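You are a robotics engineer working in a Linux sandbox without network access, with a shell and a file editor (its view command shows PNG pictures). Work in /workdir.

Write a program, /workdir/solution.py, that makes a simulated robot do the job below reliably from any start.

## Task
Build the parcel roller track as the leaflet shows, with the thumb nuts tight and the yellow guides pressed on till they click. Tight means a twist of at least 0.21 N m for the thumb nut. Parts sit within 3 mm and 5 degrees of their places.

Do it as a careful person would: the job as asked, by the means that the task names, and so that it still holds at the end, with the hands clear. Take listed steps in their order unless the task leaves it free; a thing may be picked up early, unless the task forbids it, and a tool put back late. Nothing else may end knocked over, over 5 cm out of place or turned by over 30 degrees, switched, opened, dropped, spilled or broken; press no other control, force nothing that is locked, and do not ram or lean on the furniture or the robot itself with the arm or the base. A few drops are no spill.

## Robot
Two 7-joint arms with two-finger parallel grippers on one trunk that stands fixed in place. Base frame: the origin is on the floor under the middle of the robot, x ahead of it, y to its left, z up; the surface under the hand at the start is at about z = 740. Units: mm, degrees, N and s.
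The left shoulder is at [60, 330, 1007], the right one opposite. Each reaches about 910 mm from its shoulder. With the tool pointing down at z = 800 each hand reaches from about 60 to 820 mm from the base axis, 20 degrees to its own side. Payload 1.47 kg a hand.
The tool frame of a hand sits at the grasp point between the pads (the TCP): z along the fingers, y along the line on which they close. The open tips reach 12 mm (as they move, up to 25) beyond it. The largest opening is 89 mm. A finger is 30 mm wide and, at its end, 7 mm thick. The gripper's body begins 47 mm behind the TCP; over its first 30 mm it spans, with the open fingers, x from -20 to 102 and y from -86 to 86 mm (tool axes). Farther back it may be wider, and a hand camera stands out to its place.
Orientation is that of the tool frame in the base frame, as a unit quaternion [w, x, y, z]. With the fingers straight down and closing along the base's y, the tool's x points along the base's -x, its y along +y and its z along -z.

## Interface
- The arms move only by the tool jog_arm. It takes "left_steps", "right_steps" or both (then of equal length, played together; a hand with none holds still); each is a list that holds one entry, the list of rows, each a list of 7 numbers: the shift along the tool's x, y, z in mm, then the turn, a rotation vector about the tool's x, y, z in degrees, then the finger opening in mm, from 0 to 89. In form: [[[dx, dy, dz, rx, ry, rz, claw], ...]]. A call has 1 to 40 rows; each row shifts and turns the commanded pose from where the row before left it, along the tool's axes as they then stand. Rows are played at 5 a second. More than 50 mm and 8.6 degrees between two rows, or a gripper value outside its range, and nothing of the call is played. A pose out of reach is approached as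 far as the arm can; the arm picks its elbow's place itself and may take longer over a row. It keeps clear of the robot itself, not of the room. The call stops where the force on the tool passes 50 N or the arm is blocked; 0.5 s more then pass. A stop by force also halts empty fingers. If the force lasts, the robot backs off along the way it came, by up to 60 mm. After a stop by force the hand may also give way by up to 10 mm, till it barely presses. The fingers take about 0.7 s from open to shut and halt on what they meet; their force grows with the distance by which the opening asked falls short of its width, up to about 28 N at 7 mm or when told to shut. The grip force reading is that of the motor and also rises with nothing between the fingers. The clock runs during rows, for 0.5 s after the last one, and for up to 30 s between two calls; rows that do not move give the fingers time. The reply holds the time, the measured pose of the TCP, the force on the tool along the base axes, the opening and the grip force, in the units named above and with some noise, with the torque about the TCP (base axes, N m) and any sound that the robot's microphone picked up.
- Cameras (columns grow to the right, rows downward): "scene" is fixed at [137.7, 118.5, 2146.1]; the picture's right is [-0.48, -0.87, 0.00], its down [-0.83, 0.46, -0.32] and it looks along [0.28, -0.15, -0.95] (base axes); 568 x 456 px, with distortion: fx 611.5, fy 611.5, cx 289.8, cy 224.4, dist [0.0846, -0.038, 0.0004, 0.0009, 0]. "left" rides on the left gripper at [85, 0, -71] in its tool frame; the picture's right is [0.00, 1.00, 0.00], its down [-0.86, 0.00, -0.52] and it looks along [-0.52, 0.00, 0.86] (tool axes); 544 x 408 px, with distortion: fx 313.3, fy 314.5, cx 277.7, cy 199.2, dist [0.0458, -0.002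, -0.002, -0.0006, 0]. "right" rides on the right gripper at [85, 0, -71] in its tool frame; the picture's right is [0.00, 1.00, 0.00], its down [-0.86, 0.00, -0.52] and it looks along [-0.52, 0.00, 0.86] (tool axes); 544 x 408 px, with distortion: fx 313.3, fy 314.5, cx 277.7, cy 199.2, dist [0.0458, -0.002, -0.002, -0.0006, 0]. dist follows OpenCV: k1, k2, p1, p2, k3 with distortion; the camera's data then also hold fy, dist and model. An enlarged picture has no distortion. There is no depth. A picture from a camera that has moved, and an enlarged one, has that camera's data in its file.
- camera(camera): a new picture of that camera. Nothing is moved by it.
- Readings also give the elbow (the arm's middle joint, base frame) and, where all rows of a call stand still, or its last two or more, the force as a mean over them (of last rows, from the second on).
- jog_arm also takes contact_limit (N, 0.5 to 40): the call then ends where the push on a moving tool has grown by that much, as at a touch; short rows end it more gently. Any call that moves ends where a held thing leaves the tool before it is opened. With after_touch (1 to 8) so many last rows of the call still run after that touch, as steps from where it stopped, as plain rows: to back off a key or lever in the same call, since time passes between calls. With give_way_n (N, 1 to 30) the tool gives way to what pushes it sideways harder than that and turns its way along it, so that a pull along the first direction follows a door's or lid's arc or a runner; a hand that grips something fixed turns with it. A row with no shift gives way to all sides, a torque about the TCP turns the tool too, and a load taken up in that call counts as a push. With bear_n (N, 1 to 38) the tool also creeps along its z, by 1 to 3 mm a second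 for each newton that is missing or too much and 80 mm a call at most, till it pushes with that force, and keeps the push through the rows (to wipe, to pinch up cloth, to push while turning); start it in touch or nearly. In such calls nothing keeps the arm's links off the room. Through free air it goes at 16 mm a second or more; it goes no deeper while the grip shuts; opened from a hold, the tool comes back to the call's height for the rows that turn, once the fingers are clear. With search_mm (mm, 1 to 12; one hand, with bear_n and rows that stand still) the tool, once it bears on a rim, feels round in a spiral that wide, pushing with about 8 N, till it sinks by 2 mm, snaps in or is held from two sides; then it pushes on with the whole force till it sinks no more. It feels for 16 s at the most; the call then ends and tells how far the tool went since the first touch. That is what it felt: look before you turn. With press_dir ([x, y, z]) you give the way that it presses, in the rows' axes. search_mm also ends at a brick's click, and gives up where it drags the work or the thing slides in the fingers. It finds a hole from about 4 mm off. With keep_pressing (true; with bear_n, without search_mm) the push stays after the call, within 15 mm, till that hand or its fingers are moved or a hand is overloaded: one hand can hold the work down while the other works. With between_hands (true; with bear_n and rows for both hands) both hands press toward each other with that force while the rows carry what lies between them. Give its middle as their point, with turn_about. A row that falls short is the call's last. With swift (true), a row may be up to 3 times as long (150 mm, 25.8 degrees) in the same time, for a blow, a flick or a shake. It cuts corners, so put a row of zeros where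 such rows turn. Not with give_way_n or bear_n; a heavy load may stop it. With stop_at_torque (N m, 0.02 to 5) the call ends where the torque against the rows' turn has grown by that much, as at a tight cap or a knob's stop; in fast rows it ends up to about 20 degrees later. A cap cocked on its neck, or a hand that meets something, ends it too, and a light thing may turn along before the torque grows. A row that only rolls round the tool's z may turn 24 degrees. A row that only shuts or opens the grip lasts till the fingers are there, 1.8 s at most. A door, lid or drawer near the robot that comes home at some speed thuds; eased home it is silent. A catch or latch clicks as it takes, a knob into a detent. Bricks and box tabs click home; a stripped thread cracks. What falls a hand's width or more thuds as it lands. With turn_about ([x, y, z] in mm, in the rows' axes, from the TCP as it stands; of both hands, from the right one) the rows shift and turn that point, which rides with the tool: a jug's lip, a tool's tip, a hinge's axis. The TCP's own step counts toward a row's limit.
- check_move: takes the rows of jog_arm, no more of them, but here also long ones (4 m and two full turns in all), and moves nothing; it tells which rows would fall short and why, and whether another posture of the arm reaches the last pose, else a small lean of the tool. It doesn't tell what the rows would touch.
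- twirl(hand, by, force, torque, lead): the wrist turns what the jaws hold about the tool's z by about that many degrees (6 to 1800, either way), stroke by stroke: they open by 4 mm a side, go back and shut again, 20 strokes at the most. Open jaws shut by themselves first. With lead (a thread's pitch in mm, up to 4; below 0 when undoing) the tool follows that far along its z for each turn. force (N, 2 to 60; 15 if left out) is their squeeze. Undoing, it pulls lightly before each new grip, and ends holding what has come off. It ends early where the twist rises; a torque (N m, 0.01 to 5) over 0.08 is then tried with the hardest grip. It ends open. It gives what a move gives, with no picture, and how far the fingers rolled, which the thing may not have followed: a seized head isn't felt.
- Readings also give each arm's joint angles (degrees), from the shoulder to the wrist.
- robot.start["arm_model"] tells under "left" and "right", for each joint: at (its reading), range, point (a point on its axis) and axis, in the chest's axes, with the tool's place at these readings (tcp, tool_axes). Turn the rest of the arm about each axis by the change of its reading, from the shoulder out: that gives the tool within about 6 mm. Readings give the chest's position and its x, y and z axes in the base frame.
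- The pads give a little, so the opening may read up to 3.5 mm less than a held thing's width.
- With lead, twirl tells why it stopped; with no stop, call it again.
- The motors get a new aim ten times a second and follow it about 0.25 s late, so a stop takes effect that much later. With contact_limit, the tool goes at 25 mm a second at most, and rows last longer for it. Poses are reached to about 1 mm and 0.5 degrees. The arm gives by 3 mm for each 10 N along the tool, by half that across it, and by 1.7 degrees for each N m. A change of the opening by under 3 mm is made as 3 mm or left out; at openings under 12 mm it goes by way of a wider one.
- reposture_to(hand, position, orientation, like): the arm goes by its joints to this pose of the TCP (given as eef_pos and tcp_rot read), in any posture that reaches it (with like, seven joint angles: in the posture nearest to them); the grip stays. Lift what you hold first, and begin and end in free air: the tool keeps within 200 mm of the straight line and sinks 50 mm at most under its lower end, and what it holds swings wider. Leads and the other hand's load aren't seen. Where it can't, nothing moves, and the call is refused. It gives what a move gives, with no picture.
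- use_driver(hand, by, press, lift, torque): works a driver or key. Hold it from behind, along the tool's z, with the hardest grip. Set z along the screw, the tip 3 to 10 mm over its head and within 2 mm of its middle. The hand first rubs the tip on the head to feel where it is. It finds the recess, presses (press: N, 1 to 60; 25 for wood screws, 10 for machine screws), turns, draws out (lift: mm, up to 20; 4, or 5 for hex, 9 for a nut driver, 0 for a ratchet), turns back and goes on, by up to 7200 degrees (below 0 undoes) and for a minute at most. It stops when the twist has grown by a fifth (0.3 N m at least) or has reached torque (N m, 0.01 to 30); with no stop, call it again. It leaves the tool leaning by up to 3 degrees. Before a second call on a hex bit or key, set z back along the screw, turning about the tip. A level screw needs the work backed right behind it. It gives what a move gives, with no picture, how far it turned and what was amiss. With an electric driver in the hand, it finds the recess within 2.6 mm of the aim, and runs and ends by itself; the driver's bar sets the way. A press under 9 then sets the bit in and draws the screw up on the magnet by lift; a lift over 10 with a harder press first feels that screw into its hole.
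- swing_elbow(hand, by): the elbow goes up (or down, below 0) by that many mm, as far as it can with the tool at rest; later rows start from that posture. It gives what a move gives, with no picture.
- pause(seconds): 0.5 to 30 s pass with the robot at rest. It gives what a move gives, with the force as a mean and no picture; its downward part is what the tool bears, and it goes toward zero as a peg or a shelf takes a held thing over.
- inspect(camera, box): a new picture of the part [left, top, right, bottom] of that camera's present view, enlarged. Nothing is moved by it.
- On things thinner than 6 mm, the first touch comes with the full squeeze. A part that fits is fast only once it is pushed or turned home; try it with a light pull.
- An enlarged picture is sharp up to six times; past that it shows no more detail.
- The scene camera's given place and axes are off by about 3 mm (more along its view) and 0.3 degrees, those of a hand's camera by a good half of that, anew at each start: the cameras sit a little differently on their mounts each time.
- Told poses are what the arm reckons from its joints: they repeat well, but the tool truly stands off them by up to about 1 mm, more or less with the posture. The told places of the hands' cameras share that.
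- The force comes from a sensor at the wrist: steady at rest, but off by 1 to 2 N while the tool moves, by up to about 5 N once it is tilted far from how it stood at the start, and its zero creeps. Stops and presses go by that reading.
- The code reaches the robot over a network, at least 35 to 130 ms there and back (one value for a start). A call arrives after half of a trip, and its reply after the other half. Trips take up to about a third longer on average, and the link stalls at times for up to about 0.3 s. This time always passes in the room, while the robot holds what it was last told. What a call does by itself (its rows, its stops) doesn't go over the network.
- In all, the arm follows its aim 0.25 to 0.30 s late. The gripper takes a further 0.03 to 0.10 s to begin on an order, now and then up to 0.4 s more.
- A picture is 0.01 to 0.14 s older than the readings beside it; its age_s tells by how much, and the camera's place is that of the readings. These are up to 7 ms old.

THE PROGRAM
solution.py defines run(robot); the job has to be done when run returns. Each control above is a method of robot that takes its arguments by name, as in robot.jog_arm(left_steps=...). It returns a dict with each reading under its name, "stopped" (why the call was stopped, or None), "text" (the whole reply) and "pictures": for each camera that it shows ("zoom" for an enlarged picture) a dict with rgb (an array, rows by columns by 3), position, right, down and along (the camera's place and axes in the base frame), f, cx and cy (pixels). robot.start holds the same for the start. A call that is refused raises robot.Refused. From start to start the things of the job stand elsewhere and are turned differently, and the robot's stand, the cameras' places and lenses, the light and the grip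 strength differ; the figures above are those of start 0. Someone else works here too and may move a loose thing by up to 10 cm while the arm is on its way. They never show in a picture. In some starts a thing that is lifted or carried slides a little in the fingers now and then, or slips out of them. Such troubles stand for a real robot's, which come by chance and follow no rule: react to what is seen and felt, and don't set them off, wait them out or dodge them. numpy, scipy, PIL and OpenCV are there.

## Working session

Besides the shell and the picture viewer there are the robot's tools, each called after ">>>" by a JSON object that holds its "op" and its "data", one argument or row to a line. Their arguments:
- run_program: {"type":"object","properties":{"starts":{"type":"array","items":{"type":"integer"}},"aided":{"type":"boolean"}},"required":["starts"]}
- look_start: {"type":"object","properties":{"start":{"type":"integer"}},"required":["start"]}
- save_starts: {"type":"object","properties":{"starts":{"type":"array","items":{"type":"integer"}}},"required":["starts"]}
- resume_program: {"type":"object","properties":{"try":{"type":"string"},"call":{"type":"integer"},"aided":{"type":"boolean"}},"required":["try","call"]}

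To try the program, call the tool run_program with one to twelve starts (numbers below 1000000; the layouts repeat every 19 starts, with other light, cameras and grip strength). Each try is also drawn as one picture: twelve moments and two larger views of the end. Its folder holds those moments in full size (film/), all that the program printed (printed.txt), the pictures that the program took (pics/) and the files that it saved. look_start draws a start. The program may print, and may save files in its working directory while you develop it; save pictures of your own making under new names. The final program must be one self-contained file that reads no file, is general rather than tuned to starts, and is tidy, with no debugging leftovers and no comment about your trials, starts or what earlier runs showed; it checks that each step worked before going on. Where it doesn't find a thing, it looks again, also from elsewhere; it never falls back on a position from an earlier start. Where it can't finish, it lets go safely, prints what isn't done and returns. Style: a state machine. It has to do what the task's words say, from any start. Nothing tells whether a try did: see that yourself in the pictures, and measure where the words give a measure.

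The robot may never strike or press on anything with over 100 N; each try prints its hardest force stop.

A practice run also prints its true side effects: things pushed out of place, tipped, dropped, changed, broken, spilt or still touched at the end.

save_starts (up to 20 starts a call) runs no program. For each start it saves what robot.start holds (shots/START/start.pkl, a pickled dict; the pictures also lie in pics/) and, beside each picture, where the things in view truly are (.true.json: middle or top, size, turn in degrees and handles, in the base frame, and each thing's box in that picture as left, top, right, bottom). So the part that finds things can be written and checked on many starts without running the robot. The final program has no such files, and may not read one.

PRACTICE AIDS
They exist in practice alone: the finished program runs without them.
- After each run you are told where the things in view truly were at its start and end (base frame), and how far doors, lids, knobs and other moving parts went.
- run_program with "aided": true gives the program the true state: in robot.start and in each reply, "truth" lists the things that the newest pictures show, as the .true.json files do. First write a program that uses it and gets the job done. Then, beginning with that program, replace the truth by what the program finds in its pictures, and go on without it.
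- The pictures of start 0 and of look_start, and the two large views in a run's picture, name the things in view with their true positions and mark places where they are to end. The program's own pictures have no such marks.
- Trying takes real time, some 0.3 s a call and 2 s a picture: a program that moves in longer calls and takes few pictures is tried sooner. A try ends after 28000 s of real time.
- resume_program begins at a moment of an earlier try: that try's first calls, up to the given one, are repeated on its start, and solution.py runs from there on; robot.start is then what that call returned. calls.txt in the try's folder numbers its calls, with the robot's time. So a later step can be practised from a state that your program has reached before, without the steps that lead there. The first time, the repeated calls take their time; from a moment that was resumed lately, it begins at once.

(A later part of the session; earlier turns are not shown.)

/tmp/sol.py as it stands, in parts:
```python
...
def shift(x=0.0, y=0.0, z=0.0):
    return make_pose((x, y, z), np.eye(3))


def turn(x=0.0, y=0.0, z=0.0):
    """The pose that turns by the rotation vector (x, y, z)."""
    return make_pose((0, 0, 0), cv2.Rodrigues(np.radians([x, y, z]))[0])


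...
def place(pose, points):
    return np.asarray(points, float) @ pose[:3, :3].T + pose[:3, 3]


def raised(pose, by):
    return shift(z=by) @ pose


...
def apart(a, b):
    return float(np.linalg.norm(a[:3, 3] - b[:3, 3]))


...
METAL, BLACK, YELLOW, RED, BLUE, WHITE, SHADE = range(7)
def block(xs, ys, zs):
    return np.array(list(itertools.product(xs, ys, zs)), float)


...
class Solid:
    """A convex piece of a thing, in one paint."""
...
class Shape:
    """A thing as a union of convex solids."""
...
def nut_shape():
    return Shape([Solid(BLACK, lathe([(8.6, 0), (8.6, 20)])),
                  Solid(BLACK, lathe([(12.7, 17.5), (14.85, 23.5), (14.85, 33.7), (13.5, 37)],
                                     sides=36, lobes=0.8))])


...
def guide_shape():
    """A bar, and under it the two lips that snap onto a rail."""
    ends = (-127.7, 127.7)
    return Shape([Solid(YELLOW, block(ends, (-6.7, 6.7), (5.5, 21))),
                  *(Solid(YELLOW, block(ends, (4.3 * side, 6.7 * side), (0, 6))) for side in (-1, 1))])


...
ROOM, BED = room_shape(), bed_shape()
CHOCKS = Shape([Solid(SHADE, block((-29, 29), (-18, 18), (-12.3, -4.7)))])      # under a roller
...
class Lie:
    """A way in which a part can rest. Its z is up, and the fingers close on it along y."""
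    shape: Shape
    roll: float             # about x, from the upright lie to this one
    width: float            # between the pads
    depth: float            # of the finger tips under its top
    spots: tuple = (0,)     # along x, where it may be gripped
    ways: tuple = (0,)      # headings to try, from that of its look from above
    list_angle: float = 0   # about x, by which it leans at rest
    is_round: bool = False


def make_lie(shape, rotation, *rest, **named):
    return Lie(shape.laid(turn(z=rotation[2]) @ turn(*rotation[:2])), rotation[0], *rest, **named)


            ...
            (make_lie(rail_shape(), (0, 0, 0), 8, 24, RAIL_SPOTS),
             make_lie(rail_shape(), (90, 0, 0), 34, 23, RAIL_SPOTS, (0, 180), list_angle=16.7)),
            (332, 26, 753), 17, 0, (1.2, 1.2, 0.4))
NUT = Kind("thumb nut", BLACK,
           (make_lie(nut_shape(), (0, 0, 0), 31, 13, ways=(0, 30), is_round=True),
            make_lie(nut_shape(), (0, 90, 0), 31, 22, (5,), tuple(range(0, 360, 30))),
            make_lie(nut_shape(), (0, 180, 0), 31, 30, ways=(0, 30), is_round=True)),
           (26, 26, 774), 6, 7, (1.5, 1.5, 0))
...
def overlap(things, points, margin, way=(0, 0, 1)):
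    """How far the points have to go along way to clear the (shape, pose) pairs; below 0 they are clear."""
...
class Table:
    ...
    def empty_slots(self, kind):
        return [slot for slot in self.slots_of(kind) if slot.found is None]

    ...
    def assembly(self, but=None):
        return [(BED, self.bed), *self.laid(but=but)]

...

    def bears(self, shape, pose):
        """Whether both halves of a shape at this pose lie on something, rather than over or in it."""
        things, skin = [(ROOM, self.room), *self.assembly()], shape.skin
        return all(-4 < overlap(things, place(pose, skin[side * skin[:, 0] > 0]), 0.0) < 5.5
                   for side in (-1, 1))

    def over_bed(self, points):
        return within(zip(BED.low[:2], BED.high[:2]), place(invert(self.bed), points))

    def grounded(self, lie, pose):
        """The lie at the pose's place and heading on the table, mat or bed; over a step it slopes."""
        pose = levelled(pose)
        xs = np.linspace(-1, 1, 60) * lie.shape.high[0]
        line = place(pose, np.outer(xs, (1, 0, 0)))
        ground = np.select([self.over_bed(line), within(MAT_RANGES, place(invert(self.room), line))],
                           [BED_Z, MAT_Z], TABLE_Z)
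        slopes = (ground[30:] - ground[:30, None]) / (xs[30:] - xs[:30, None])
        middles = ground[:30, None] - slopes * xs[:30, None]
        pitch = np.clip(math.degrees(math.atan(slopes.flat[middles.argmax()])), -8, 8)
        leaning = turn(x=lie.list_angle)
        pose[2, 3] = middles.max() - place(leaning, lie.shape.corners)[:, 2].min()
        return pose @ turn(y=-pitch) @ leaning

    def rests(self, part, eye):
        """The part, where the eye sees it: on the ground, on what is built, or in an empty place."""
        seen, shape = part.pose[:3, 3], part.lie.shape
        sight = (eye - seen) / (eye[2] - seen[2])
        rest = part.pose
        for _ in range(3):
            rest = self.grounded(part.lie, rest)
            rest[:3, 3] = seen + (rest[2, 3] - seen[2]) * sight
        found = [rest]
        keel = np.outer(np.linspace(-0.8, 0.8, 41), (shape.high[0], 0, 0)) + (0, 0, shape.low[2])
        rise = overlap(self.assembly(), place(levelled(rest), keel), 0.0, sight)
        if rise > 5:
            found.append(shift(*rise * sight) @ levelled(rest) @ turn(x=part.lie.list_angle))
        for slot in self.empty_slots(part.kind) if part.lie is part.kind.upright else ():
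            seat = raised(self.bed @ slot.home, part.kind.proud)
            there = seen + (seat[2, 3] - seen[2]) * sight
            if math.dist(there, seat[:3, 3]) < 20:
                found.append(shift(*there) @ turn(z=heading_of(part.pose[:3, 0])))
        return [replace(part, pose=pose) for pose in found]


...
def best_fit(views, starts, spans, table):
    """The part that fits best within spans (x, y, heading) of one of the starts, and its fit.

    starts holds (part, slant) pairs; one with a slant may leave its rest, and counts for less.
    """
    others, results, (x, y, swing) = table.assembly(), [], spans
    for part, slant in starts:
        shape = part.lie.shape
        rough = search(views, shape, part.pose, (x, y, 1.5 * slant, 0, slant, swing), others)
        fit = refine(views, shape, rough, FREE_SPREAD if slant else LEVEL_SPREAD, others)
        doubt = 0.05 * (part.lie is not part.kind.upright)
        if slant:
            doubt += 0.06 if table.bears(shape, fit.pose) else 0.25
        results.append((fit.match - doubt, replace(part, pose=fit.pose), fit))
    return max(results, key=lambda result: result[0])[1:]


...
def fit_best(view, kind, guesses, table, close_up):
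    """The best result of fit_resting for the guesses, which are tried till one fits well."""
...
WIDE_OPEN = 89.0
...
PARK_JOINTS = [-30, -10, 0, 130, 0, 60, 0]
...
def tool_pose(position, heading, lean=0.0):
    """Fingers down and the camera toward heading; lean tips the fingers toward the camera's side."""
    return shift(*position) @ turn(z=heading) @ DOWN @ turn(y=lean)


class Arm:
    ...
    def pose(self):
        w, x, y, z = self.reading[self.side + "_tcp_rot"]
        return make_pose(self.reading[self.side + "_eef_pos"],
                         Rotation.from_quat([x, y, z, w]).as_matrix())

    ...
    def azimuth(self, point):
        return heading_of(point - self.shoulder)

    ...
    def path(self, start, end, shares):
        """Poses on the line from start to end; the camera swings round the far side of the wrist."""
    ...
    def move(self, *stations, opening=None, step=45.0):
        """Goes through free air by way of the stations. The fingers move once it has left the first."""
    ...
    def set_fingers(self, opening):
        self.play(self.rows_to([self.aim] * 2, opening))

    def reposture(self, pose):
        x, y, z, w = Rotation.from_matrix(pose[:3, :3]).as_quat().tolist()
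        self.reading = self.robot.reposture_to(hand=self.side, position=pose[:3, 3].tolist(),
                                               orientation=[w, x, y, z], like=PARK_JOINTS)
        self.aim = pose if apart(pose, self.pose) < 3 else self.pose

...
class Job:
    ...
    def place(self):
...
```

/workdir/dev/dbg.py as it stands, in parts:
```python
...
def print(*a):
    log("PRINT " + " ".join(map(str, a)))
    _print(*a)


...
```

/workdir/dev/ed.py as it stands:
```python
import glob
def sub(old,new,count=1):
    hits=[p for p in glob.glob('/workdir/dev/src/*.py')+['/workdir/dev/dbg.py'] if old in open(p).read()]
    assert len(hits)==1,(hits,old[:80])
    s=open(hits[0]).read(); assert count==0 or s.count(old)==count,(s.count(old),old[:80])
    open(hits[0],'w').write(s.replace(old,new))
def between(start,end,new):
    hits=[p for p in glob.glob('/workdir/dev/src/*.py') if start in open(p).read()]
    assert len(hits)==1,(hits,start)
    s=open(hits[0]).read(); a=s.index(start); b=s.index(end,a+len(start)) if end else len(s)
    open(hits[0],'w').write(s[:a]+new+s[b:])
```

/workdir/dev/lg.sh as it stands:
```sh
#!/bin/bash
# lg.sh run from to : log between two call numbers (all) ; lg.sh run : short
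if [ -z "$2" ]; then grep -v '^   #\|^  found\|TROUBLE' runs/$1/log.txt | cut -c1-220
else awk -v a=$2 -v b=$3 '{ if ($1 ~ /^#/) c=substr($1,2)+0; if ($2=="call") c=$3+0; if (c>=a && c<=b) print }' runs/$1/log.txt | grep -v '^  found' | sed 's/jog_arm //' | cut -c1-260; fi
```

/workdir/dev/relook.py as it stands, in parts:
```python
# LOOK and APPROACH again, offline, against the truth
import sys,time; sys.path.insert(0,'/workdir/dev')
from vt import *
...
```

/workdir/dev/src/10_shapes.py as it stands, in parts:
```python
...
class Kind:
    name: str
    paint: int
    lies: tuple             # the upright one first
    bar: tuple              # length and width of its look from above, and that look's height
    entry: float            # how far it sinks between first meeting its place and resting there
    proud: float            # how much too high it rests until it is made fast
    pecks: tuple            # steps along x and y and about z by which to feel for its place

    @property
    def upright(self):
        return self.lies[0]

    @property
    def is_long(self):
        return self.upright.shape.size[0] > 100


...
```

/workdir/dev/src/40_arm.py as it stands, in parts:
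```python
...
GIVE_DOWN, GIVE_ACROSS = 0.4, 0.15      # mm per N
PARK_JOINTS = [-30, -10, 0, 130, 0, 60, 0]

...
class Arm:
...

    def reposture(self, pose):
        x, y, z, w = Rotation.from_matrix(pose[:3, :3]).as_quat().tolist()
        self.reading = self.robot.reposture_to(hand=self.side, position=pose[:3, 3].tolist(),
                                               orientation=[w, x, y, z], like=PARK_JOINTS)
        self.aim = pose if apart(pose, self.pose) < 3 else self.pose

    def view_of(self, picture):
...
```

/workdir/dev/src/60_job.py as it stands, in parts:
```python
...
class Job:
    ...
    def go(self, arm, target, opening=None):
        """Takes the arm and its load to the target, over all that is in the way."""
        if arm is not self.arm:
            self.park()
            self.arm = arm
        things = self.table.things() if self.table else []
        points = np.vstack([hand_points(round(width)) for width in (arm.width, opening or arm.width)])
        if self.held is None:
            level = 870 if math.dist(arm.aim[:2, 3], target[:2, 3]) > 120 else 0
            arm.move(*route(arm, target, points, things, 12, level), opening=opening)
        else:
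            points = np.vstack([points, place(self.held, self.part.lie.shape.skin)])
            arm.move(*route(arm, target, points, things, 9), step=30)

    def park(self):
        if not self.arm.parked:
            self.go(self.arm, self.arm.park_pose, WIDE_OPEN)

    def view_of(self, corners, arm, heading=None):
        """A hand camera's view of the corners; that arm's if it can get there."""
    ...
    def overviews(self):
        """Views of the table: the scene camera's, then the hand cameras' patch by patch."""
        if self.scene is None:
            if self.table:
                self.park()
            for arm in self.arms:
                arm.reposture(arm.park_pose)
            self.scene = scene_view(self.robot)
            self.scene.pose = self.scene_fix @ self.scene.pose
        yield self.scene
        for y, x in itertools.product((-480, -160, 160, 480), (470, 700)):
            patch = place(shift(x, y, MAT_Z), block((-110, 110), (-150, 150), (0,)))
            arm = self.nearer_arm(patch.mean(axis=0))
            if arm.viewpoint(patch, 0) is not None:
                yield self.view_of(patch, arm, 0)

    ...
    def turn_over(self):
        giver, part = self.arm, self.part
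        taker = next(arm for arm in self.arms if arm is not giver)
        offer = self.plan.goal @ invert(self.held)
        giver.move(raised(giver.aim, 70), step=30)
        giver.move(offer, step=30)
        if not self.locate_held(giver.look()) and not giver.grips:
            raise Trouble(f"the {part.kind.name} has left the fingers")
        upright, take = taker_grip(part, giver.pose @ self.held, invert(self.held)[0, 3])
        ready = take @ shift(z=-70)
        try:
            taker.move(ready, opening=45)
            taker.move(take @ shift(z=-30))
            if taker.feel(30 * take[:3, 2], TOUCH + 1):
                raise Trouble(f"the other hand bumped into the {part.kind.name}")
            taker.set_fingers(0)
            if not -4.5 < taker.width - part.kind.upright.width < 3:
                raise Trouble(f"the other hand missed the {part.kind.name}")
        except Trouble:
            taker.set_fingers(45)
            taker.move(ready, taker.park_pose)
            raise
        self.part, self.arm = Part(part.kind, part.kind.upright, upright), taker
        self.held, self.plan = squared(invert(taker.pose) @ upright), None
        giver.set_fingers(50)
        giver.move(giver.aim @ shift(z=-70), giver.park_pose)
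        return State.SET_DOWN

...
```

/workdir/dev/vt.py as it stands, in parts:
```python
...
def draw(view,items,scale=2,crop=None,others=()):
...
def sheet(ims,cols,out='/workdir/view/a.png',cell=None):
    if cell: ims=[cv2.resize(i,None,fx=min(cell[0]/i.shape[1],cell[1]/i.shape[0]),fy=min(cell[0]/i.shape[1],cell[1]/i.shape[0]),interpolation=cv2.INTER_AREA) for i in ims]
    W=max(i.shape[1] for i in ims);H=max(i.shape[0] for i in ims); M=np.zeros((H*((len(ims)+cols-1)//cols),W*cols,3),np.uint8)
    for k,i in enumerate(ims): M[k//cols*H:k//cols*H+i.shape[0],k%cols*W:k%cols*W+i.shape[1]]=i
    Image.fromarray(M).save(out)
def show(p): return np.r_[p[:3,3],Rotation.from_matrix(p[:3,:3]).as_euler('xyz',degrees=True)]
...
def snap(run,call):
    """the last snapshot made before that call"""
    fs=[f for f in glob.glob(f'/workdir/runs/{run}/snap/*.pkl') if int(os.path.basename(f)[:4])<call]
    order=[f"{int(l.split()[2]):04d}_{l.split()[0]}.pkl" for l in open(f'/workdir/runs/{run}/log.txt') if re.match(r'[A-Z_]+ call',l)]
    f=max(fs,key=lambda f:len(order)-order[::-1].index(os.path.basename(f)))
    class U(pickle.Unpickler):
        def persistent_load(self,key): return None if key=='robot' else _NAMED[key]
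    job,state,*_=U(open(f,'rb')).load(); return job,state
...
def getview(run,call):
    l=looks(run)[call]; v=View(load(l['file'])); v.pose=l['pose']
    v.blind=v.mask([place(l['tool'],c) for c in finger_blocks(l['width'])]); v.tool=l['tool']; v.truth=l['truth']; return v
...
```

```bash
cd /workdir; cat > /tmp/e3.py <<'E'
import sys; sys.path.insert(0,'/workdir/dev')
from ed import *
sub('''    ends = (-127.7, 127.7)
    return Shape([Solid(YELLOW, block(ends, (-6.7, 6.7), (5.5, 21))),
                  *(Solid(YELLOW, block(ends, (4.3 * side, 6.7 * side), (0, 6))) for side in (-1, 1))])''',
'''    ends = (-127.1, 127.1)
    return Shape([Solid(YELLOW, block(ends, (-6.55, 6.55), (5.5, 21))),
                  *(Solid(YELLOW, block(ends, (4.3 * side, 6.55 * side), (0, 6))) for side in (-1, 1))])''')
between('    def bears(self, shape, pose):','    def over_bed','''    def bears(self, part):
        """Whether the part is in an empty place, or both its halves lie on something, not over or in it."""
        if any(apart(part.pose, seat) < 6 for seat in self.open_seats(part)):
            return True
        firm, skin = [(ROOM, self.room), *self.assembly()], part.lie.shape.skin
        props = firm + [(CHOCKS, pose) for pose in self.chocks]
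        return all(overlap(firm, half, 0.0) < 5.5 and overlap(props, half, 0.0) > -4
                   for side in (-1, 1) for half in [place(part.pose, skin[side * skin[:, 0] > 0])])

    def open_seats(self, part):
        """The poses that an upright part would have in the empty places for it."""
        return [raised(self.bed @ slot.home, part.kind.proud)
                for slot in self.empty_slots(part.kind) if part.lie is part.kind.upright]

''')
sub('''        for slot in self.empty_slots(part.kind) if part.lie is part.kind.upright else ():
            seat = raised(self.bed @ slot.home, part.kind.proud)
''','''        for seat in self.open_seats(part):
''')
sub('''        doubt = 0.05 * (part.lie is not part.kind.upright)
        if slant:
            doubt += 0.06 if table.bears(shape, fit.pose) else 0.25
        results.append((fit.match - doubt, replace(part, pose=fit.pose), fit))''',
'''        part = replace(part, pose=fit.pose)
        doubt = 0.05 * (part.lie is not part.kind.upright) + 0.08 * bool(slant) + 0.25 * (not table.bears(part))
        results.append((fit.match - doubt, part, fit))''')
E
python /tmp/e3.py; python dev/relook.py guide 020_start5 020_start11 020_start4 020_start1 | grep -v 'start11 [34][5-9,0-3][0-9] '; python dev/relook.py rail,nut,roller,stop 020_start4 020_start1 | cut -c1-130
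```

```text
_start5 286 LOOK guide 0.72 0.61 L0 [ 622.4 -478.3  757.5    0.     3.2  -14.7] err [ 0.4 -1.3 -0.5] 11 0.7s
_start5 288 APPR guide 0.62 0.61 L0 [ 622.5 -478.4  757.5    0.     3.6  -14.7] err [ 0.5 -1.4 -0.5] 11 0.1s
_start5 313 LOOK guide 0.67 0.67 L0 [649.8 -10.5 796.5   0.   -0.2 -89.6] err [-0.2  1.5  1.5] 0 0.9s
_start5 329 LOOK guide 0.42 0.75 L0 [649.9 -10.9 796.6   0.   -0.  -89.7] err [-0.1  1.1  1.6] 0 0.9s
_start5 345 LOOK guide 0.73 0.73 L0 [650.1 -10.5 796.7   0.   -0.3 -89.6] err [0.1 1.5 1.7] 0 0.9s
_start5 361 LOOK guide 0.70 0.70 L0 [650.  -10.7 796.4   0.    0.  -89.7] err [-0.   1.3  1.4] 0 0.9s
_start5 377 LOOK guide 0.41 0.69 L0 [649.9 -11.6 796.4   0.    0.6 -89.9] err [-0.1  0.4  1.4] 0 1.0s
_start5 393 LOOK guide 0.74 0.73 L0 [649.9 -11.  796.6   0.    0.2 -89.8] err [-0.1  1.   1.6] 0 0.9s
_start5 409 LOOK guide 0.68 0.67 L0 [649.9 -10.4 796.6   0.   -0.4 -89.5] err [-0.1  1.6  1.6] 0 0.9s
_start5 425 LOOK guide 0.73 0.72 L0 [649.9 -11.3 796.6   0.    0.2 -89.7] err [-0.1  0.7  1.6] 0 0.9s
start11 293 LOOK guide 0.79 0.80 L0 [ 708.7 -455.4  759.5    0.    -0.     9.5] err [-0.3  0.6  0.5] 0 0.6s
start11 295 APPR guide 0.87 0.81 L0 [ 708.7 -455.5  759.5    0.    -0.     9.6] err [-0.3  0.5  0.5] 0 0.2s
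start11 341 APPR guide 0.85 0.82 L0 [494.3   1.  758.8  -0.   -0.4 -90.4] err [-2.7  2.  -0.2] 0 0.2s
_start4 360 LOOK guide 0.70 0.68 L0 [ 584.7 -425.6  759.5   -0.    -0.    -0.1] err [-0.3 -0.6  0.5] 0 0.8s
_start4 362 APPR guide 0.84 0.71 L0 [ 584.7 -425.6  759.5   -0.    -0.    -0. ] err [-0.3 -0.6  0.5] 0 0.2s
_start4 383 LOOK guide 0.77 0.76 L1 [ 565.8 -543.1  746.6    0.     0.     3.4] err [-0.2 -0.1 -0.4] 90 0.7s
_start4 385 APPR guide 0.82 0.75 L1 [ 565.6 -543.   746.6    0.    -0.     3.4] err [-0.4 -0.  -0.4] 90 0.1s
_start4 406 LOOK guide 0.79 0.79 L1 [ 558.1 -429.5  755.6    0.    -0.    28. ] err [-0.9 -0.5 -0.4] 90 0.7s
_start4 408 APPR guide 0.81 0.76 L1 [ 558.  -429.3  755.5    0.     0.    27.9] err [-1.  -0.3 -0.5] 90 0.2s
_start4 428 LOOK guide 0.76 0.76 L0 [444.6  -7.5 759.5   0.   -0.   89.8] err [ 0.6 -0.5  0.5] 0 0.7s
_start4 430 APPR guide 0.81 0.78 L0 [444.6  -7.5 759.5   0.    0.   89.8] err [ 0.6 -0.5  0.5] 0 0.2s
_start1 304 LOOK guide 0.64 0.60 L0 [ 782.4 -353.   759.5    0.     0.    -0.3] err [ 0.4 -0.   0.5] 0 0.7s
_start1 306 APPR guide 0.84 0.70 L0 [ 782.1 -352.8  759.5   -0.     0.    -0.4] err [0.1 0.2 0.5] 0 0.2s
_start1 329 LOOK guide 0.68 0.68 L0 [ 686.  -325.2  759.5    0.     0.     0. ] err [ 1.  -0.2  0.5] 0 0.8s
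_start1 331 APPR guide 0.79 0.71 L0 [ 685.9 -324.9  759.5   -0.     0.     0. ] err [0.9 0.1 0.5] 0 0.2s
_start4 16 LOOK rail 0.62 0.62 L0 [ 658.7 -372.   766.    -0.    -0.     1.5] err [-0.3  0.  -0. ] 0 1.3s
_start4 18 APPR rail 0.73 0.63 L0 [ 659.  -372.2  766.    -0.    -0.     1.6] err [-0.  -0.2 -0. ] 0 0.3s
_start4 50 LOOK rail 0.64 0.64 L0 [ 584.7 -305.   766.    -0.    -0.    -0.1] err [-0.3 -0.  -0. ] 0 1.4s
_start4 52 APPR rail 0.75 0.67 L0 [ 585.  -305.2  766.    -0.    -0.    -0.1] err [ 0.  -0.2 -0. ] 0 0.4s
_start4 66 LOOK b nut 0.74 0.74 L0 [503.4 -63.2 767.5  -0.   -0.  -57.1] err [ 0.4 -0.2  0.5] 0 2.3s
_start4 68 APPR b nut 0.74 0.73 L0 [503.5 -63.1 767.5  -0.   -0.  -57.2] err [ 0.5 -0.1  0.5] 0 0.2s
_start4 101 LOOK b nut 0.04 0.04 L0 [411.8 -57.9 767.5   0.    0.  -36.7] err [  4.8 -58.9   0.5] 0 2.5s
_start4 117 LOOK b nut 0.59 0.60 L1 [500.8 -74.8 759.8   0.   -6.4  -3.7] err [-1.2 -0.8 -3.2] 73 2.2s
_start4 119 APPR b nut 0.38 0.49 L1 [501.  -74.9 759.3   0.   -7.   -3.8] err [-1.  -0.9 -3.7] 73 0.2s
_start4 130 LOOK b nut 0.74 0.74 L0 [490.   -5.6 767.5  -0.   -0.  -28.8] err [1.  0.4 0.5] 0 2.5s
_start4 132 APPR b nut 0.76 0.72 L0 [490.1  -5.8 767.5  -0.   -0.  -30. ] err [1.1 0.2 0.5] 0 0.2s
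_start4 165 LOOK b nut 0.63 0.63 L0 [513.3 118.6 767.5   0.   -0.  -84.6] err [ 0.3 -0.4  0.5] 0 2.3s
_start4 167 APPR b nut 0.64 0.64 L0 [513.3 118.6 767.5  -0.   -0.  -84.7] err [ 0.3 -0.4  0.5] 0 0.2s
_start4 199 LOOK b nut 0.73 0.72 L0 [407.3   0.4 767.5   0.   -0.  -81.1] err [ 0.3 -0.6  0.5] 0 2.5s
_start4 201 APPR b nut 0.74 0.73 L0 [407.2   0.3 767.5   0.   -0.  -81.4] err [ 0.2 -0.7  0.5] 0 0.2s
_start4 235 LOOK oller 0.49 0.49 L0 [672.8 169.5 761.5   0.   -0.    0.2] err [-0.2 -0.5  0.5] 90 0.4s
_start4 237 APPR oller 0.51 0.50 L0 [672.7 169.5 761.5   0.    0.    0.2] err [-0.3 -0.5  0.5] 90 0.3s
_start4 250 LOOK oller 0.49 0.48 L0 [496.8 169.6 761.5   0.    0.    0.3] err [-0.2 -0.4  0.5] 90 0.4s
_start4 252 APPR oller 0.49 0.49 L0 [497.  169.8 761.5   0.   -0.    0.1] err [ 0.  -0.2  0.5] 90 0.3s
_start4 265 LOOK oller 0.48 0.48 L0 [672.7 227.4 761.5  -0.    0.    0.5] err [-0.3 -0.6  0.5] 90 0.3s
_start4 267 APPR oller 0.46 0.46 L0 [673.  227.4 761.5  -0.   -0.    0.2] err [-0.  -0.6  0.5] 90 0.2s
_start4 279 LOOK oller 0.48 0.48 L0 [496.6 227.3 761.5  -0.    0.    0.4] err [-0.4 -0.7  0.5] 90 0.4s
_start4 281 APPR oller 0.53 0.50 L0 [496.8 227.4 761.5  -0.    0.    0.1] err [-0.2 -0.6  0.5] 90 0.3s
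_start4 293 LOOK oller 0.51 0.51 L0 [672.8 285.2 761.5   0.   -0.    0.3] err [-0.2 -0.8  0.5] 90 0.3s
_start4 295 APPR oller 0.55 0.53 L0 [672.8 285.4 761.5   0.   -0.    0.1] err [-0.2 -0.6  0.5] 90 0.2s
_start4 307 LOOK oller 0.50 0.50 L0 [496.9 285.4 761.5   0.    0.    0. ] err [-0.1 -0.6  0.5] 90 0.3s
_start4 309 APPR oller 0.53 0.52 L0 [496.8 285.4 761.5  -0.   -0.    0. ] err [-0.2 -0.6  0.5] 90 0.3s
_start4 321 LOOK oller 0.47 0.47 L0 [672.7 343.6 761.5   0.   -0.    0.2] err [-0.3 -0.4  0.5] 90 0.3s
_start4 323 APPR oller 0.54 0.51 L0 [672.8 343.6 761.5  -0.   -0.    0. ] err [-0.2 -0.4  0.5] 90 0.2s
_start4 343 LOOK oller 0.54 0.53 L0 [670.5 318.9 763.1   0.    4.3 -12.6] err [ 0.5 -1.1 -0.9] 87 0.3s
_start4 345 APPR oller 0.47 0.51 L0 [670.6 319.  762.8   0.    4.7 -12.7] err [ 0.6 -1.  -1.2] 87 0.2s
_start4 454 LOOK  stop 0.59 0.59 L0 [ 469.7 -210.4  780.     0.     0.     0. ] err [-0.3 -0.4  0. ] 0 1.1s
_start4 456 APPR  stop 0.68 0.64 L0 [ 469.8 -210.4  780.    -0.    -0.    -0.1] err [-0.2 -0.4 -0. ] 0 0.2s
_start1 17 LOOK rail 0.65 0.65 L0 [ 684.2 -205.6  766.    -0.    -0.     0.1] err [-0.8 -0.6 -0. ] 0 0.8s
_start1 19 APPR rail 0.71 0.65 L0 [ 684.4 -205.2  766.    -0.    -0.    -0. ] err [-0.6 -0.2 -0. ] 0 0.3s
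_start1 32 LOOK rail 0.64 0.64 L0 [ 685.2 -265.1  766.    -0.     0.     0. ] err [ 0.2 -0.1 -0. ] 0 1.4s
_start1 34 APPR rail 0.64 0.63 L0 [ 685.1 -264.9  766.    -0.    -0.     0. ] err [ 0.1  0.1 -0. ] 0 0.4s
_start1 64 LOOK b nut 0.39 0.40 L0 [510.8 -17.  767.5   0.    0.  -14.3] err [0.8 0.  0.5] 0 2.3s
_start1 66 APPR b nut 0.75 0.54 L0 [509.9 -17.3 767.5   0.   -0.   -9.8] err [-0.1 -0.3  0.5] 0 0.2s
_start1 97 LOOK b nut 0.79 0.80 L0 [495.8 -86.9 758.5  -0.   -0.  -80.7] err [-0.2  0.1  0.5] 0 1.9s
_start1 99 APPR b nut 0.66 0.69 L0 [495.8 -87.  757.4   0.    0.4 -80.7] err [-0.2  0.  -0.6] 0 0.2s
_start1 133 LOOK b nut 0.71 0.72 L0 [585.7  34.4 767.5   0.   -0.  -85.9] err [-0.3  0.4  0.5] 0 2.3s
_start1 135 APPR b nut 0.82 0.72 L0 [585.5  34.3 767.5   0.   -0.  -85.1] err [-0.5  0.3  0.5] 0 0.2s
_start1 166 LOOK b nut 0.74 0.75 L0 [527.6  48.2 767.5  -0.   -0.  -36.9] err [-0.4  0.2  0.5] 0 2.7s
_start1 168 APPR b nut 0.77 0.75 L0 [527.6  48.3 767.5  -0.   -0.  -36.5] err [-0.4  0.3  0.5] 0 0.2s
_start1 203 LOOK oller 0.48 0.48 L0 [772.5 269.6 761.5   0.    0.    0.5] err [-0.5 -0.4  0.5] 90 0.4s
_start1 205 APPR oller 0.53 0.51 L0 [772.5 269.9 761.5   0.   -0.    0.3] err [-0.5 -0.1  0.5] 90 0.3s
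_start1 217 LOOK oller 0.51 0.51 L0 [596.6 269.7 761.5  -0.   -0.    0.4] err [-0.4 -0.3  0.5] 90 0.4s
_start1 219 APPR oller 0.56 0.54 L0 [596.6 269.7 761.5   0.    0.    0.4] err [-0.4 -0.3  0.5] 90 0.3s
_start1 231 LOOK oller 0.47 0.46 L0 [772.5 327.5 761.6   0.    0.    0.8] err [-0.5 -0.5  0.6] 90 0.5s
_start1 233 APPR oller 0.48 0.45 L0 [772.7 327.9 761.6   0.    0.    0.4] err [-0.3 -0.1  0.6] 90 0.3s
_start1 245 LOOK oller 0.46 0.46 L0 [596.6 327.7 761.6   0.    0.    0.2] err [-0.4 -0.3  0.6] 90 0.3s
_start1 247 APPR oller 0.50 0.48 L0 [596.6 327.8 761.6   0.    0.    0.3] err [-0.4 -0.2  0.6] 90 0.2s
_start1 259 LOOK oller 0.49 0.50 L0 [772.4 385.8 761.5   0.    0.    0.3] err [-0.6 -0.2  0.5] 90 0.3s
_start1 261 APPR oller 0.49 0.48 L0 [772.5 385.7 761.5   0.    0.    0.3] err [-0.5 -0.3  0.5] 90 0.2s
_start1 273 LOOK oller 0.49 0.49 L0 [596.6 385.5 761.6   0.    0.    0.4] err [-0.4 -0.5  0.6] 90 0.3s
_start1 275 APPR oller 0.53 0.52 L0 [596.6 385.8 761.5   0.   -0.    0.3] err [-0.4 -0.2  0.5] 90 0.2s
_start1 287 LOOK oller 0.49 0.50 L0 [772.7 443.8 761.5   0.   -0.    0.3] err [-0.3 -0.2  0.5] 90 0.3s
_start1 289 APPR oller 0.49 0.50 L0 [772.7 443.8 761.6   0.    0.    0.3] err [-0.3 -0.2  0.6] 90 0.2s
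_start1 354 LOOK  stop 0.47 0.48 L0 [ 569.5 -109.8  780.     0.     0.    -0.1] err [-0.5  0.2  0. ] 0 1.0s
_start1 356 APPR  stop 0.57 0.53 L0 [ 569.8 -109.8  780.     0.     0.    -0. ] err [-0.2  0.2  0. ] 0 0.2s
```

```bash
cd /workdir; cat > /tmp/e4.py <<'E'
import sys; sys.path.insert(0,'/workdir/dev')
from ed import *
sub("    list_angle: float = 0   # about x, by which it leans at rest\n","    leaning: tuple = (0, 0)     # about x and y, by which it leans at rest\n")
sub("list_angle=16.7","(16.7, 0)")
sub("make_lie(nut_shape(), (0, 90, 0), 31, 22, (5,), tuple(range(0, 360, 30))),","make_lie(nut_shape(), (0, 90, 0), 31, 22, (5,), tuple(range(0, 360, 30)), (0, -16.5)),")
sub("leaning = turn(x=lie.list_angle)","leaning = turn(*lie.leaning)")
sub("@ turn(x=part.lie.list_angle))","@ turn(*part.lie.leaning))")
E
python /tmp/e4.py; python dev/relook.py nut 020_start4 | sed -n 3,5p; cat > /tmp/v1.py <<'E'
import sys; sys.path.insert(0,'/workdir/dev')
from vt import *
ims=[]
for run,c in (('020_start4',117),('020_start4',119),('020_start1',64),('020_start4',101)):
    job,state=snap(run,c); v=getview(run,c); T=job.table
    p,f=fit_best(v,NUT,[job.part.pose],T,True); print(f.match,show(p.pose),NUT.lies.index(p.lie))
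    ims.append(draw(v,[(p.lie.shape,p.pose)],5 if c!=101 else 1,25 if c!=101 else None))
sheet(ims,2,cell=(550,450))
E
python /tmp/v1.py
```

```text
_start4 101 LOOK b nut 0.04 0.04 L0 [411.8 -57.9 767.5   0.    0.  -36.7] err [  4.8 -58.9   0.5] 0 2.0s
_start4 117 LOOK b nut 0.57 0.57 L1 [501.5 -74.4 762.6   0.1 -16.5  -2.2] err [-0.5 -0.4 -0.4] 73 1.9s
_start4 119 APPR b nut 0.51 0.54 L1 [501.6 -74.5 762.6  -0.2 -16.5  -2. ] err [-0.4 -0.5 -0.4] 73 0.2s
0.5717047196345725 [501.51 -74.34 762.7   -0.56 -16.49  -1.82] 1
0.5316319160055277 [501.72 -74.55 762.85  -0.44 -16.49  -1.46] 1
0.3932311754008004 [510.85 -16.97 767.5    0.     0.   -16.54] 0
0.04053937722710925 [412.05 -57.61 767.5    0.     0.   -35.05] 0
```

View /workdir/view/a.png

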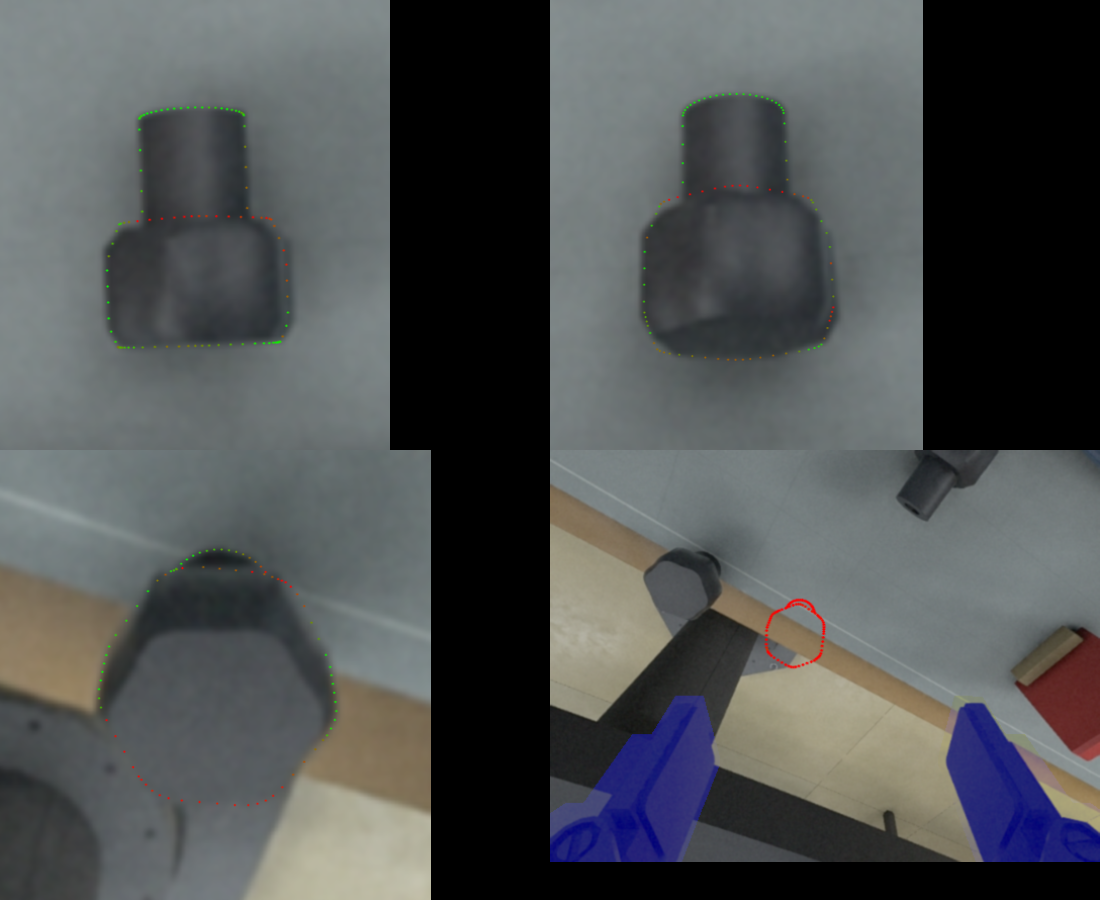

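```bash
cd /workdir; cat > /tmp/e5.py <<'E'
import sys; sys.path.insert(0,'/workdir/dev')
from ed import *
# ---- A: posture ----
sub('''PARK_JOINTS = [-30, -10, 0, 130, 0, 60, 0]''','''PARK_JOINTS, WORK_JOINTS = [-30, -10, 0, 130, 0, 60, 0], [0, 0, 0, 120, 0, 60, 0]''')
sub('''    def reposture(self, pose):
        x, y, z, w = Rotation.from_matrix(pose[:3, :3]).as_quat().tolist()
        self.reading = self.robot.reposture_to(hand=self.side, position=pose[:3, 3].tolist(),
                                               orientation=[w, x, y, z], like=PARK_JOINTS)
        self.aim = pose if apart(pose, self.pose) < 3 else self.pose
''','''    def reposture(self, pose, like):
        x, y, z, w = Rotation.from_matrix(pose[:3, :3]).as_quat().tolist()
        self.reading = self.robot.reposture_to(hand=self.side, position=pose[:3, 3].tolist(),
                                               orientation=[w, x, y, z], like=like)
        self.aim = pose if apart(pose, self.pose) < 3 else self.pose

    def gate(self, target):
        """A high pose on the way between the park and the target, clear of the shoulder."""
        way = self.azimuth(target[:3, 3])
        return tool_pose(place(shift(*self.shoulder[:2], 960) @ turn(z=way), (480, 0, 0)), way)

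    def unpark(self, target):
        """Leaves the park by the joints; a straight line close by the shoulder would twist the arm."""
        if self.parked:
            self.reposture(self.gate(target), WORK_JOINTS)

    def park(self):
        self.reposture(self.park_pose, PARK_JOINTS)
''')
sub('''    @property
    def grips(self):''','''    @property
    def twisted(self):
        """Whether the shoulder has swung round toward the end of its range."""
        return abs(self.reading[self.side + "_joint angles"][0]) > 110

    @property
    def grips(self):''')
sub('''            self.park()
            self.arm = arm
        things =''','''            self.park()
            self.arm = arm
        arm.unpark(target)
        things =''')
sub('''        if not self.arm.parked:
            self.go(self.arm, self.arm.park_pose, WIDE_OPEN)
''','''        if not self.arm.parked:
            self.go(self.arm, self.arm.gate(self.arm.aim), WIDE_OPEN)
            self.arm.park()
''')
sub('''                arm.reposture(arm.park_pose)
''','''                arm.park()
''')
sub('''        try:
            taker.move(ready, opening=45)''','''        try:
            taker.set_fingers(45)
            taker.reposture(taker.gate(ready @ shift(z=-400)), WORK_JOINTS)
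            taker.move(ready)''')
E
echo; grep -n "taker\b" dev/src/60_job.py | head -20; dev/lg.sh 020_start11 322 337 | cut -c1-200; dev/lg.sh 020_start4 405 428 | cut -c1-200
```

```text
304:        taker = next(arm for arm in self.arms if arm is not giver)
313:            taker.move(ready, opening=45)
314:            taker.move(take @ shift(z=-30))
315:            if taker.feel(30 * take[:3, 2], TOUCH + 1):
317:            taker.set_fingers(0)
318:            if not -4.5 < taker.width - part.kind.upright.width < 3:
321:            taker.set_fingers(45)
322:            taker.move(ready, taker.park_pose)
324:        self.part, self.arm = Part(part.kind, part.kind.upright, upright), taker
325:        self.held, self.plan = squared(invert(taker.pose) @ upright), None
   #322 t=855.3 r n=2  p=[634.6, -549.0, 769.8] F=[0.1, 0.0, 0.0] T=[0.01, 0.04, -0.01] w=13.7  
TURN_OVER call 322 t=855 cpu=44 slot 15 side guide
   #323 t=856.9 r n=5  p=[634.4, -548.8, 839.6] F=[-0.1, 0.1, -0.5] T=[0.0, 0.01, 0.0] w=13.7  
   #324 t=862.1 r n=23  p=[375.4, -18.7, 948.3] F=[-1.3, 2.0, -0.2] T=[0.0, 0.11, -0.25] w=13.7  
   #325 camera right
  held [0.33, 0.47] change [-1.6, -0.5, -2.0, 0.0, 1.5, 0.0] pose [448.3, 2.9, 947.9, 89.9, -0.1, 1.7]
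   #326 t=865.8 l n=15  p=[519.6, 96.9, 947.6] F=[-0.5, 0.5, -0.3] T=[-0.06, 0.06, -0.02] w=88.4  
   #327 t=867.2 l n=4  p=[521.3, 57.4, 947.6] F=[-0.5, 0.6, -0.1] T=[-0.03, 0.06, -0.02] w=44.8  
   #328 t=870.0 l n=11 {'contact_limit': 4.0} p=[522.0, 28.0, 947.6] F=[-0.5, 0.6, -0.2] T=[-0.05, 0.06, -0.02] w=44.8  
   #329 t=871.5 l n=2  p=[522.3, 28.2, 948.1] F=[-0.4, 1.0, -0.1] T=[-0.17, 0.13, -0.25] w=13.7  
   #330 t=872.9 r n=2  p=[375.7, -18.9, 948.2] F=[-1.3, 2.4, 0.5] T=[-0.01, 0.08, -0.25] w=50.0  
   #331 t=877.3 r n=19  p=[257.9, -519.8, 1000.2] F=[-0.1, -0.1, -0.1] T=[0.02, -0.01, 0.0] w=50.0  
SET_DOWN call 331 t=877 cpu=44 slot 15 side guide
   #332 t=882.8 l n=23  p=[493.9, -73.0, 807.5] F=[-0.5, -0.1, -0.2] T=[-0.03, -0.08, 0.0] w=13.7  
   #333 camera left
  held [0.41, 0.75] change [-5.1, -0.6, -3.1, -0.0, 3.0, -0.0] pose [493.9, 6.8, 781.2, 0.3, 3.0, -90.3]
   #334 t=883.9 l n=2  p=[495.0, -76.8, 797.8] F=[-0.4, 0.0, -0.2] T=[-0.04, -0.05, -0.01] w=13.7  
   #335 t=886.3 l n=10 {'contact_limit': 3.0} p=[495.0, -76.8, 785.2] F=[-0.6, 0.6, 1.7] T=[0.49, -0.04, 0.05] w=13.7 stopped in row 9 (left hand): the force on the tool changed by as much as was aske
   #336 t=887.5 l n=2  p=[494.9, -76.7, 785.1] F=[-0.5, 0.0, -0.1] T=[0.01, -0.07, 0.0] w=19.6  
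   #337 t=888.9 l n=4  p=[494.8, -77.4, 830.0] F=[-0.5, 0.1, -0.3] T=[-0.02, -0.07, -0.01] w=19.6  
CHOOSE call 337 t=889 cpu=44 slot 15 side guide
LOOK call 337 t=889 cpu=44 slot 15 side guide
  plan PLACE left cost 1.3 open 34 tool-in-part [-0.0, 0.0, 23.0, 180.0, 0.0, 0.0] grip [494.5, 1.2, 782.5, -180.0, 0.0, -90.1] goal [617.6, -68.6, 796.6, -0.0, 0.0, -90.3] slack 171,28
   #405 t=949.2 r n=10  p=[539.6, -423.5, 911.7] F=[-0.5, -0.5, -1.6] T=[0.06, -0.12, 0.02] w=88.7  
   #406 camera right
  closely side guide lie 1 match 0.64/58 [557.5, -429.8, 755.7, 0.0, -0.0, 28.0] from [557.7, -429.5, 754.4, -0.0, 0.2, -152.1]
APPROACH call 406 t=949 cpu=65 slot 15 side guide
  plan TURN_OVER right cost 0.8 open 41 tool-in-part [-75.0, 0.0, 20.5, 180.0, 0.0, 180.0] grip [491.3, -465.0, 776.2, 180.0, 0.0, -152.0] goal [450.0, 0.0, 950.0, -45.0, 0.0, 180.0] slack 264,213
   #407 t=954.9 r n=20  p=[491.2, -464.8, 826.8] F=[-0.1, -0.7, -1.3] T=[0.11, -0.02, 0.0] w=40.9  
   #408 camera right
  closely side guide lie 1 match 0.37/111 [558.5, -429.0, 755.7, 0.0, -0.0, 27.9] from [558.4, -428.9, 755.7, 0.0, -0.0, 28.0]
GRIP call 408 t=955 cpu=66 slot 15 side guide
   #409 t=956.4 r n=3  p=[492.2, -464.1, 791.6] F=[-0.3, -0.6, -1.3] T=[0.1, -0.05, 0.0] w=40.9  
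   #410 t=957.8 r n=4 {'contact_limit': 4.0} p=[492.0, -464.2, 776.1] F=[-0.3, -0.6, -1.3] T=[0.09, -0.05, -0.01] w=40.9  
   #411 t=959.2 r n=2  p=[492.0, -464.2, 776.2] F=[-0.3, -0.8, -0.9] T=[0.11, -0.06, 0.0] w=20.8  
TURN_OVER call 411 t=959 cpu=66 slot 15 side guide
   #412 t=960.8 r n=5  p=[492.2, -464.6, 846.5] F=[-0.1, -0.1, -1.8] T=[0.0, 0.02, -0.01] w=20.8  
   #413 t=966.0 r n=23  p=[524.4, -14.7, 965.0] F=[0.3, -1.0, -0.7] T=[0.04, -0.07, 0.08] w=20.8  
   #414 camera right
  held [0.14, 0.55] change [1.2, 1.3, -5.7, 0.0, 1.8, 0.0] pose [447.9, 3.0, 945.6, -45.2, 1.3, 178.7]
   #415 t=969.6 l n=13  p=[372.6, 69.9, 1009.7] F=[0.0, 0.3, 0.1] T=[-0.03, 0.02, 0.0] w=88.7  
   #416 t=971.0 l n=4  p=[372.8, 42.2, 981.1] F=[-0.3, 0.1, 0.3] T=[0.02, -0.02, 0.04] w=45.0  
   #417 t=973.8 l n=11 {'contact_limit': 4.0} p=[372.9, 21.1, 960.7] F=[0.0, 0.2, 0.0] T=[-0.02, 0.01, 0.01] w=45.0  
   #418 t=975.2 l n=2  p=[372.9, 20.8, 961.2] F=[-0.8, -1.6, 2.2] T=[-0.22, -0.08, -0.03] w=13.9  
   #419 t=976.4 r n=2  p=[524.5, -15.1, 964.5] F=[-0.1, -1.0, -0.6] T=[0.09, -0.06, 0.04] w=49.6  
   #420 t=980.8 r n=19  p=[260.4, -519.9, 999.9] F=[-0.6, -0.6, -1.4] T=[0.1, -0.09, -0.01] w=49.6  
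SET_DOWN call 420 t=981 cpu=66 slot 15 side guide
   #421 t=984.8 l n=16  p=[445.2, 75.2, 807.6] F=[-0.2, -0.1, -0.3] T=[0.06, -0.02, 0.0] w=13.6  
   #422 camera left
  held [0.18, 0.71] change [5.2, -1.0, -0.5, 0.0, 2.1, -0.1] pose [446.0, 5.4, 783.3, 0.2, 2.0, 89.8]
   #423 t=985.9 l n=2  p=[443.9, 69.2, 794.3] F=[0.1, 0.4, 0.1] T=[-0.01, 0.02, 0.0] w=13.6  
   #424 t=988.1 l n=10 {'contact_limit': 3.0} p=[444.7, 69.1, 783.6] F=[0.1, 0.2, 1.5] T=[-0.3, 0.02, -0.02] w=13.6 stopped in row 8 (left hand): the force on the tool changed by as much as was asked;
   #425 t=989.3 l n=2  p=[444.2, 69.2, 783.2] F=[-0.1, 0.2, 0.2] T=[-0.02, -0.02, 0.0] w=19.5  
   #426 t=990.7 l n=4  p=[443.7, 68.4, 828.2] F=[0.4, 0.5, -0.1] T=[-0.07, 0.05, 0.0] w=19.5  
CHOOSE call 426 t=991 cpu=66 slot 15 side guide
LOOK call 426 t=991 cpu=66 slot 15 side guide
  plan PLACE left cost 0.8 open 34 tool-in-part [-0.0, -0.0, 23.0, 180.0, 0.0, 180.0] grip [444.9, -0.2, 782.5, 180.0, -0.0, -90.1] goal [567.2, -70.5, 796.0, -0.0, 0.0, 89.7] slack 208,67
   #427 t=993.4 l n=9  p=[457.5, 12.9, 915.7] F=[-0.1, 0.2, 0.0] T=[-0.03, -0.02, 0.01] w=88.3  
   #428 camera left
  closely side guide lie 0 match 0.66/51 [444.5, -7.0, 759.5, 0.0, 0.0, 89.8] from [444.7, -7.9, 758.1, 0.0, -0.5, 89.9]
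APPROACH call 428 t=993 cpu=67 slot 15 side guide
  plan PLACE left cost 0.8 open 34 tool-in-part [0.0, -0.0, 23.0, 180.0, 0.0, 180.0] grip [444.5, -7.0, 782.5, -180.0, -0.0, -90.2] goal [567.2, -70.5, 796.0, -0.0, 0.0, 89.7] slack 204,67
```

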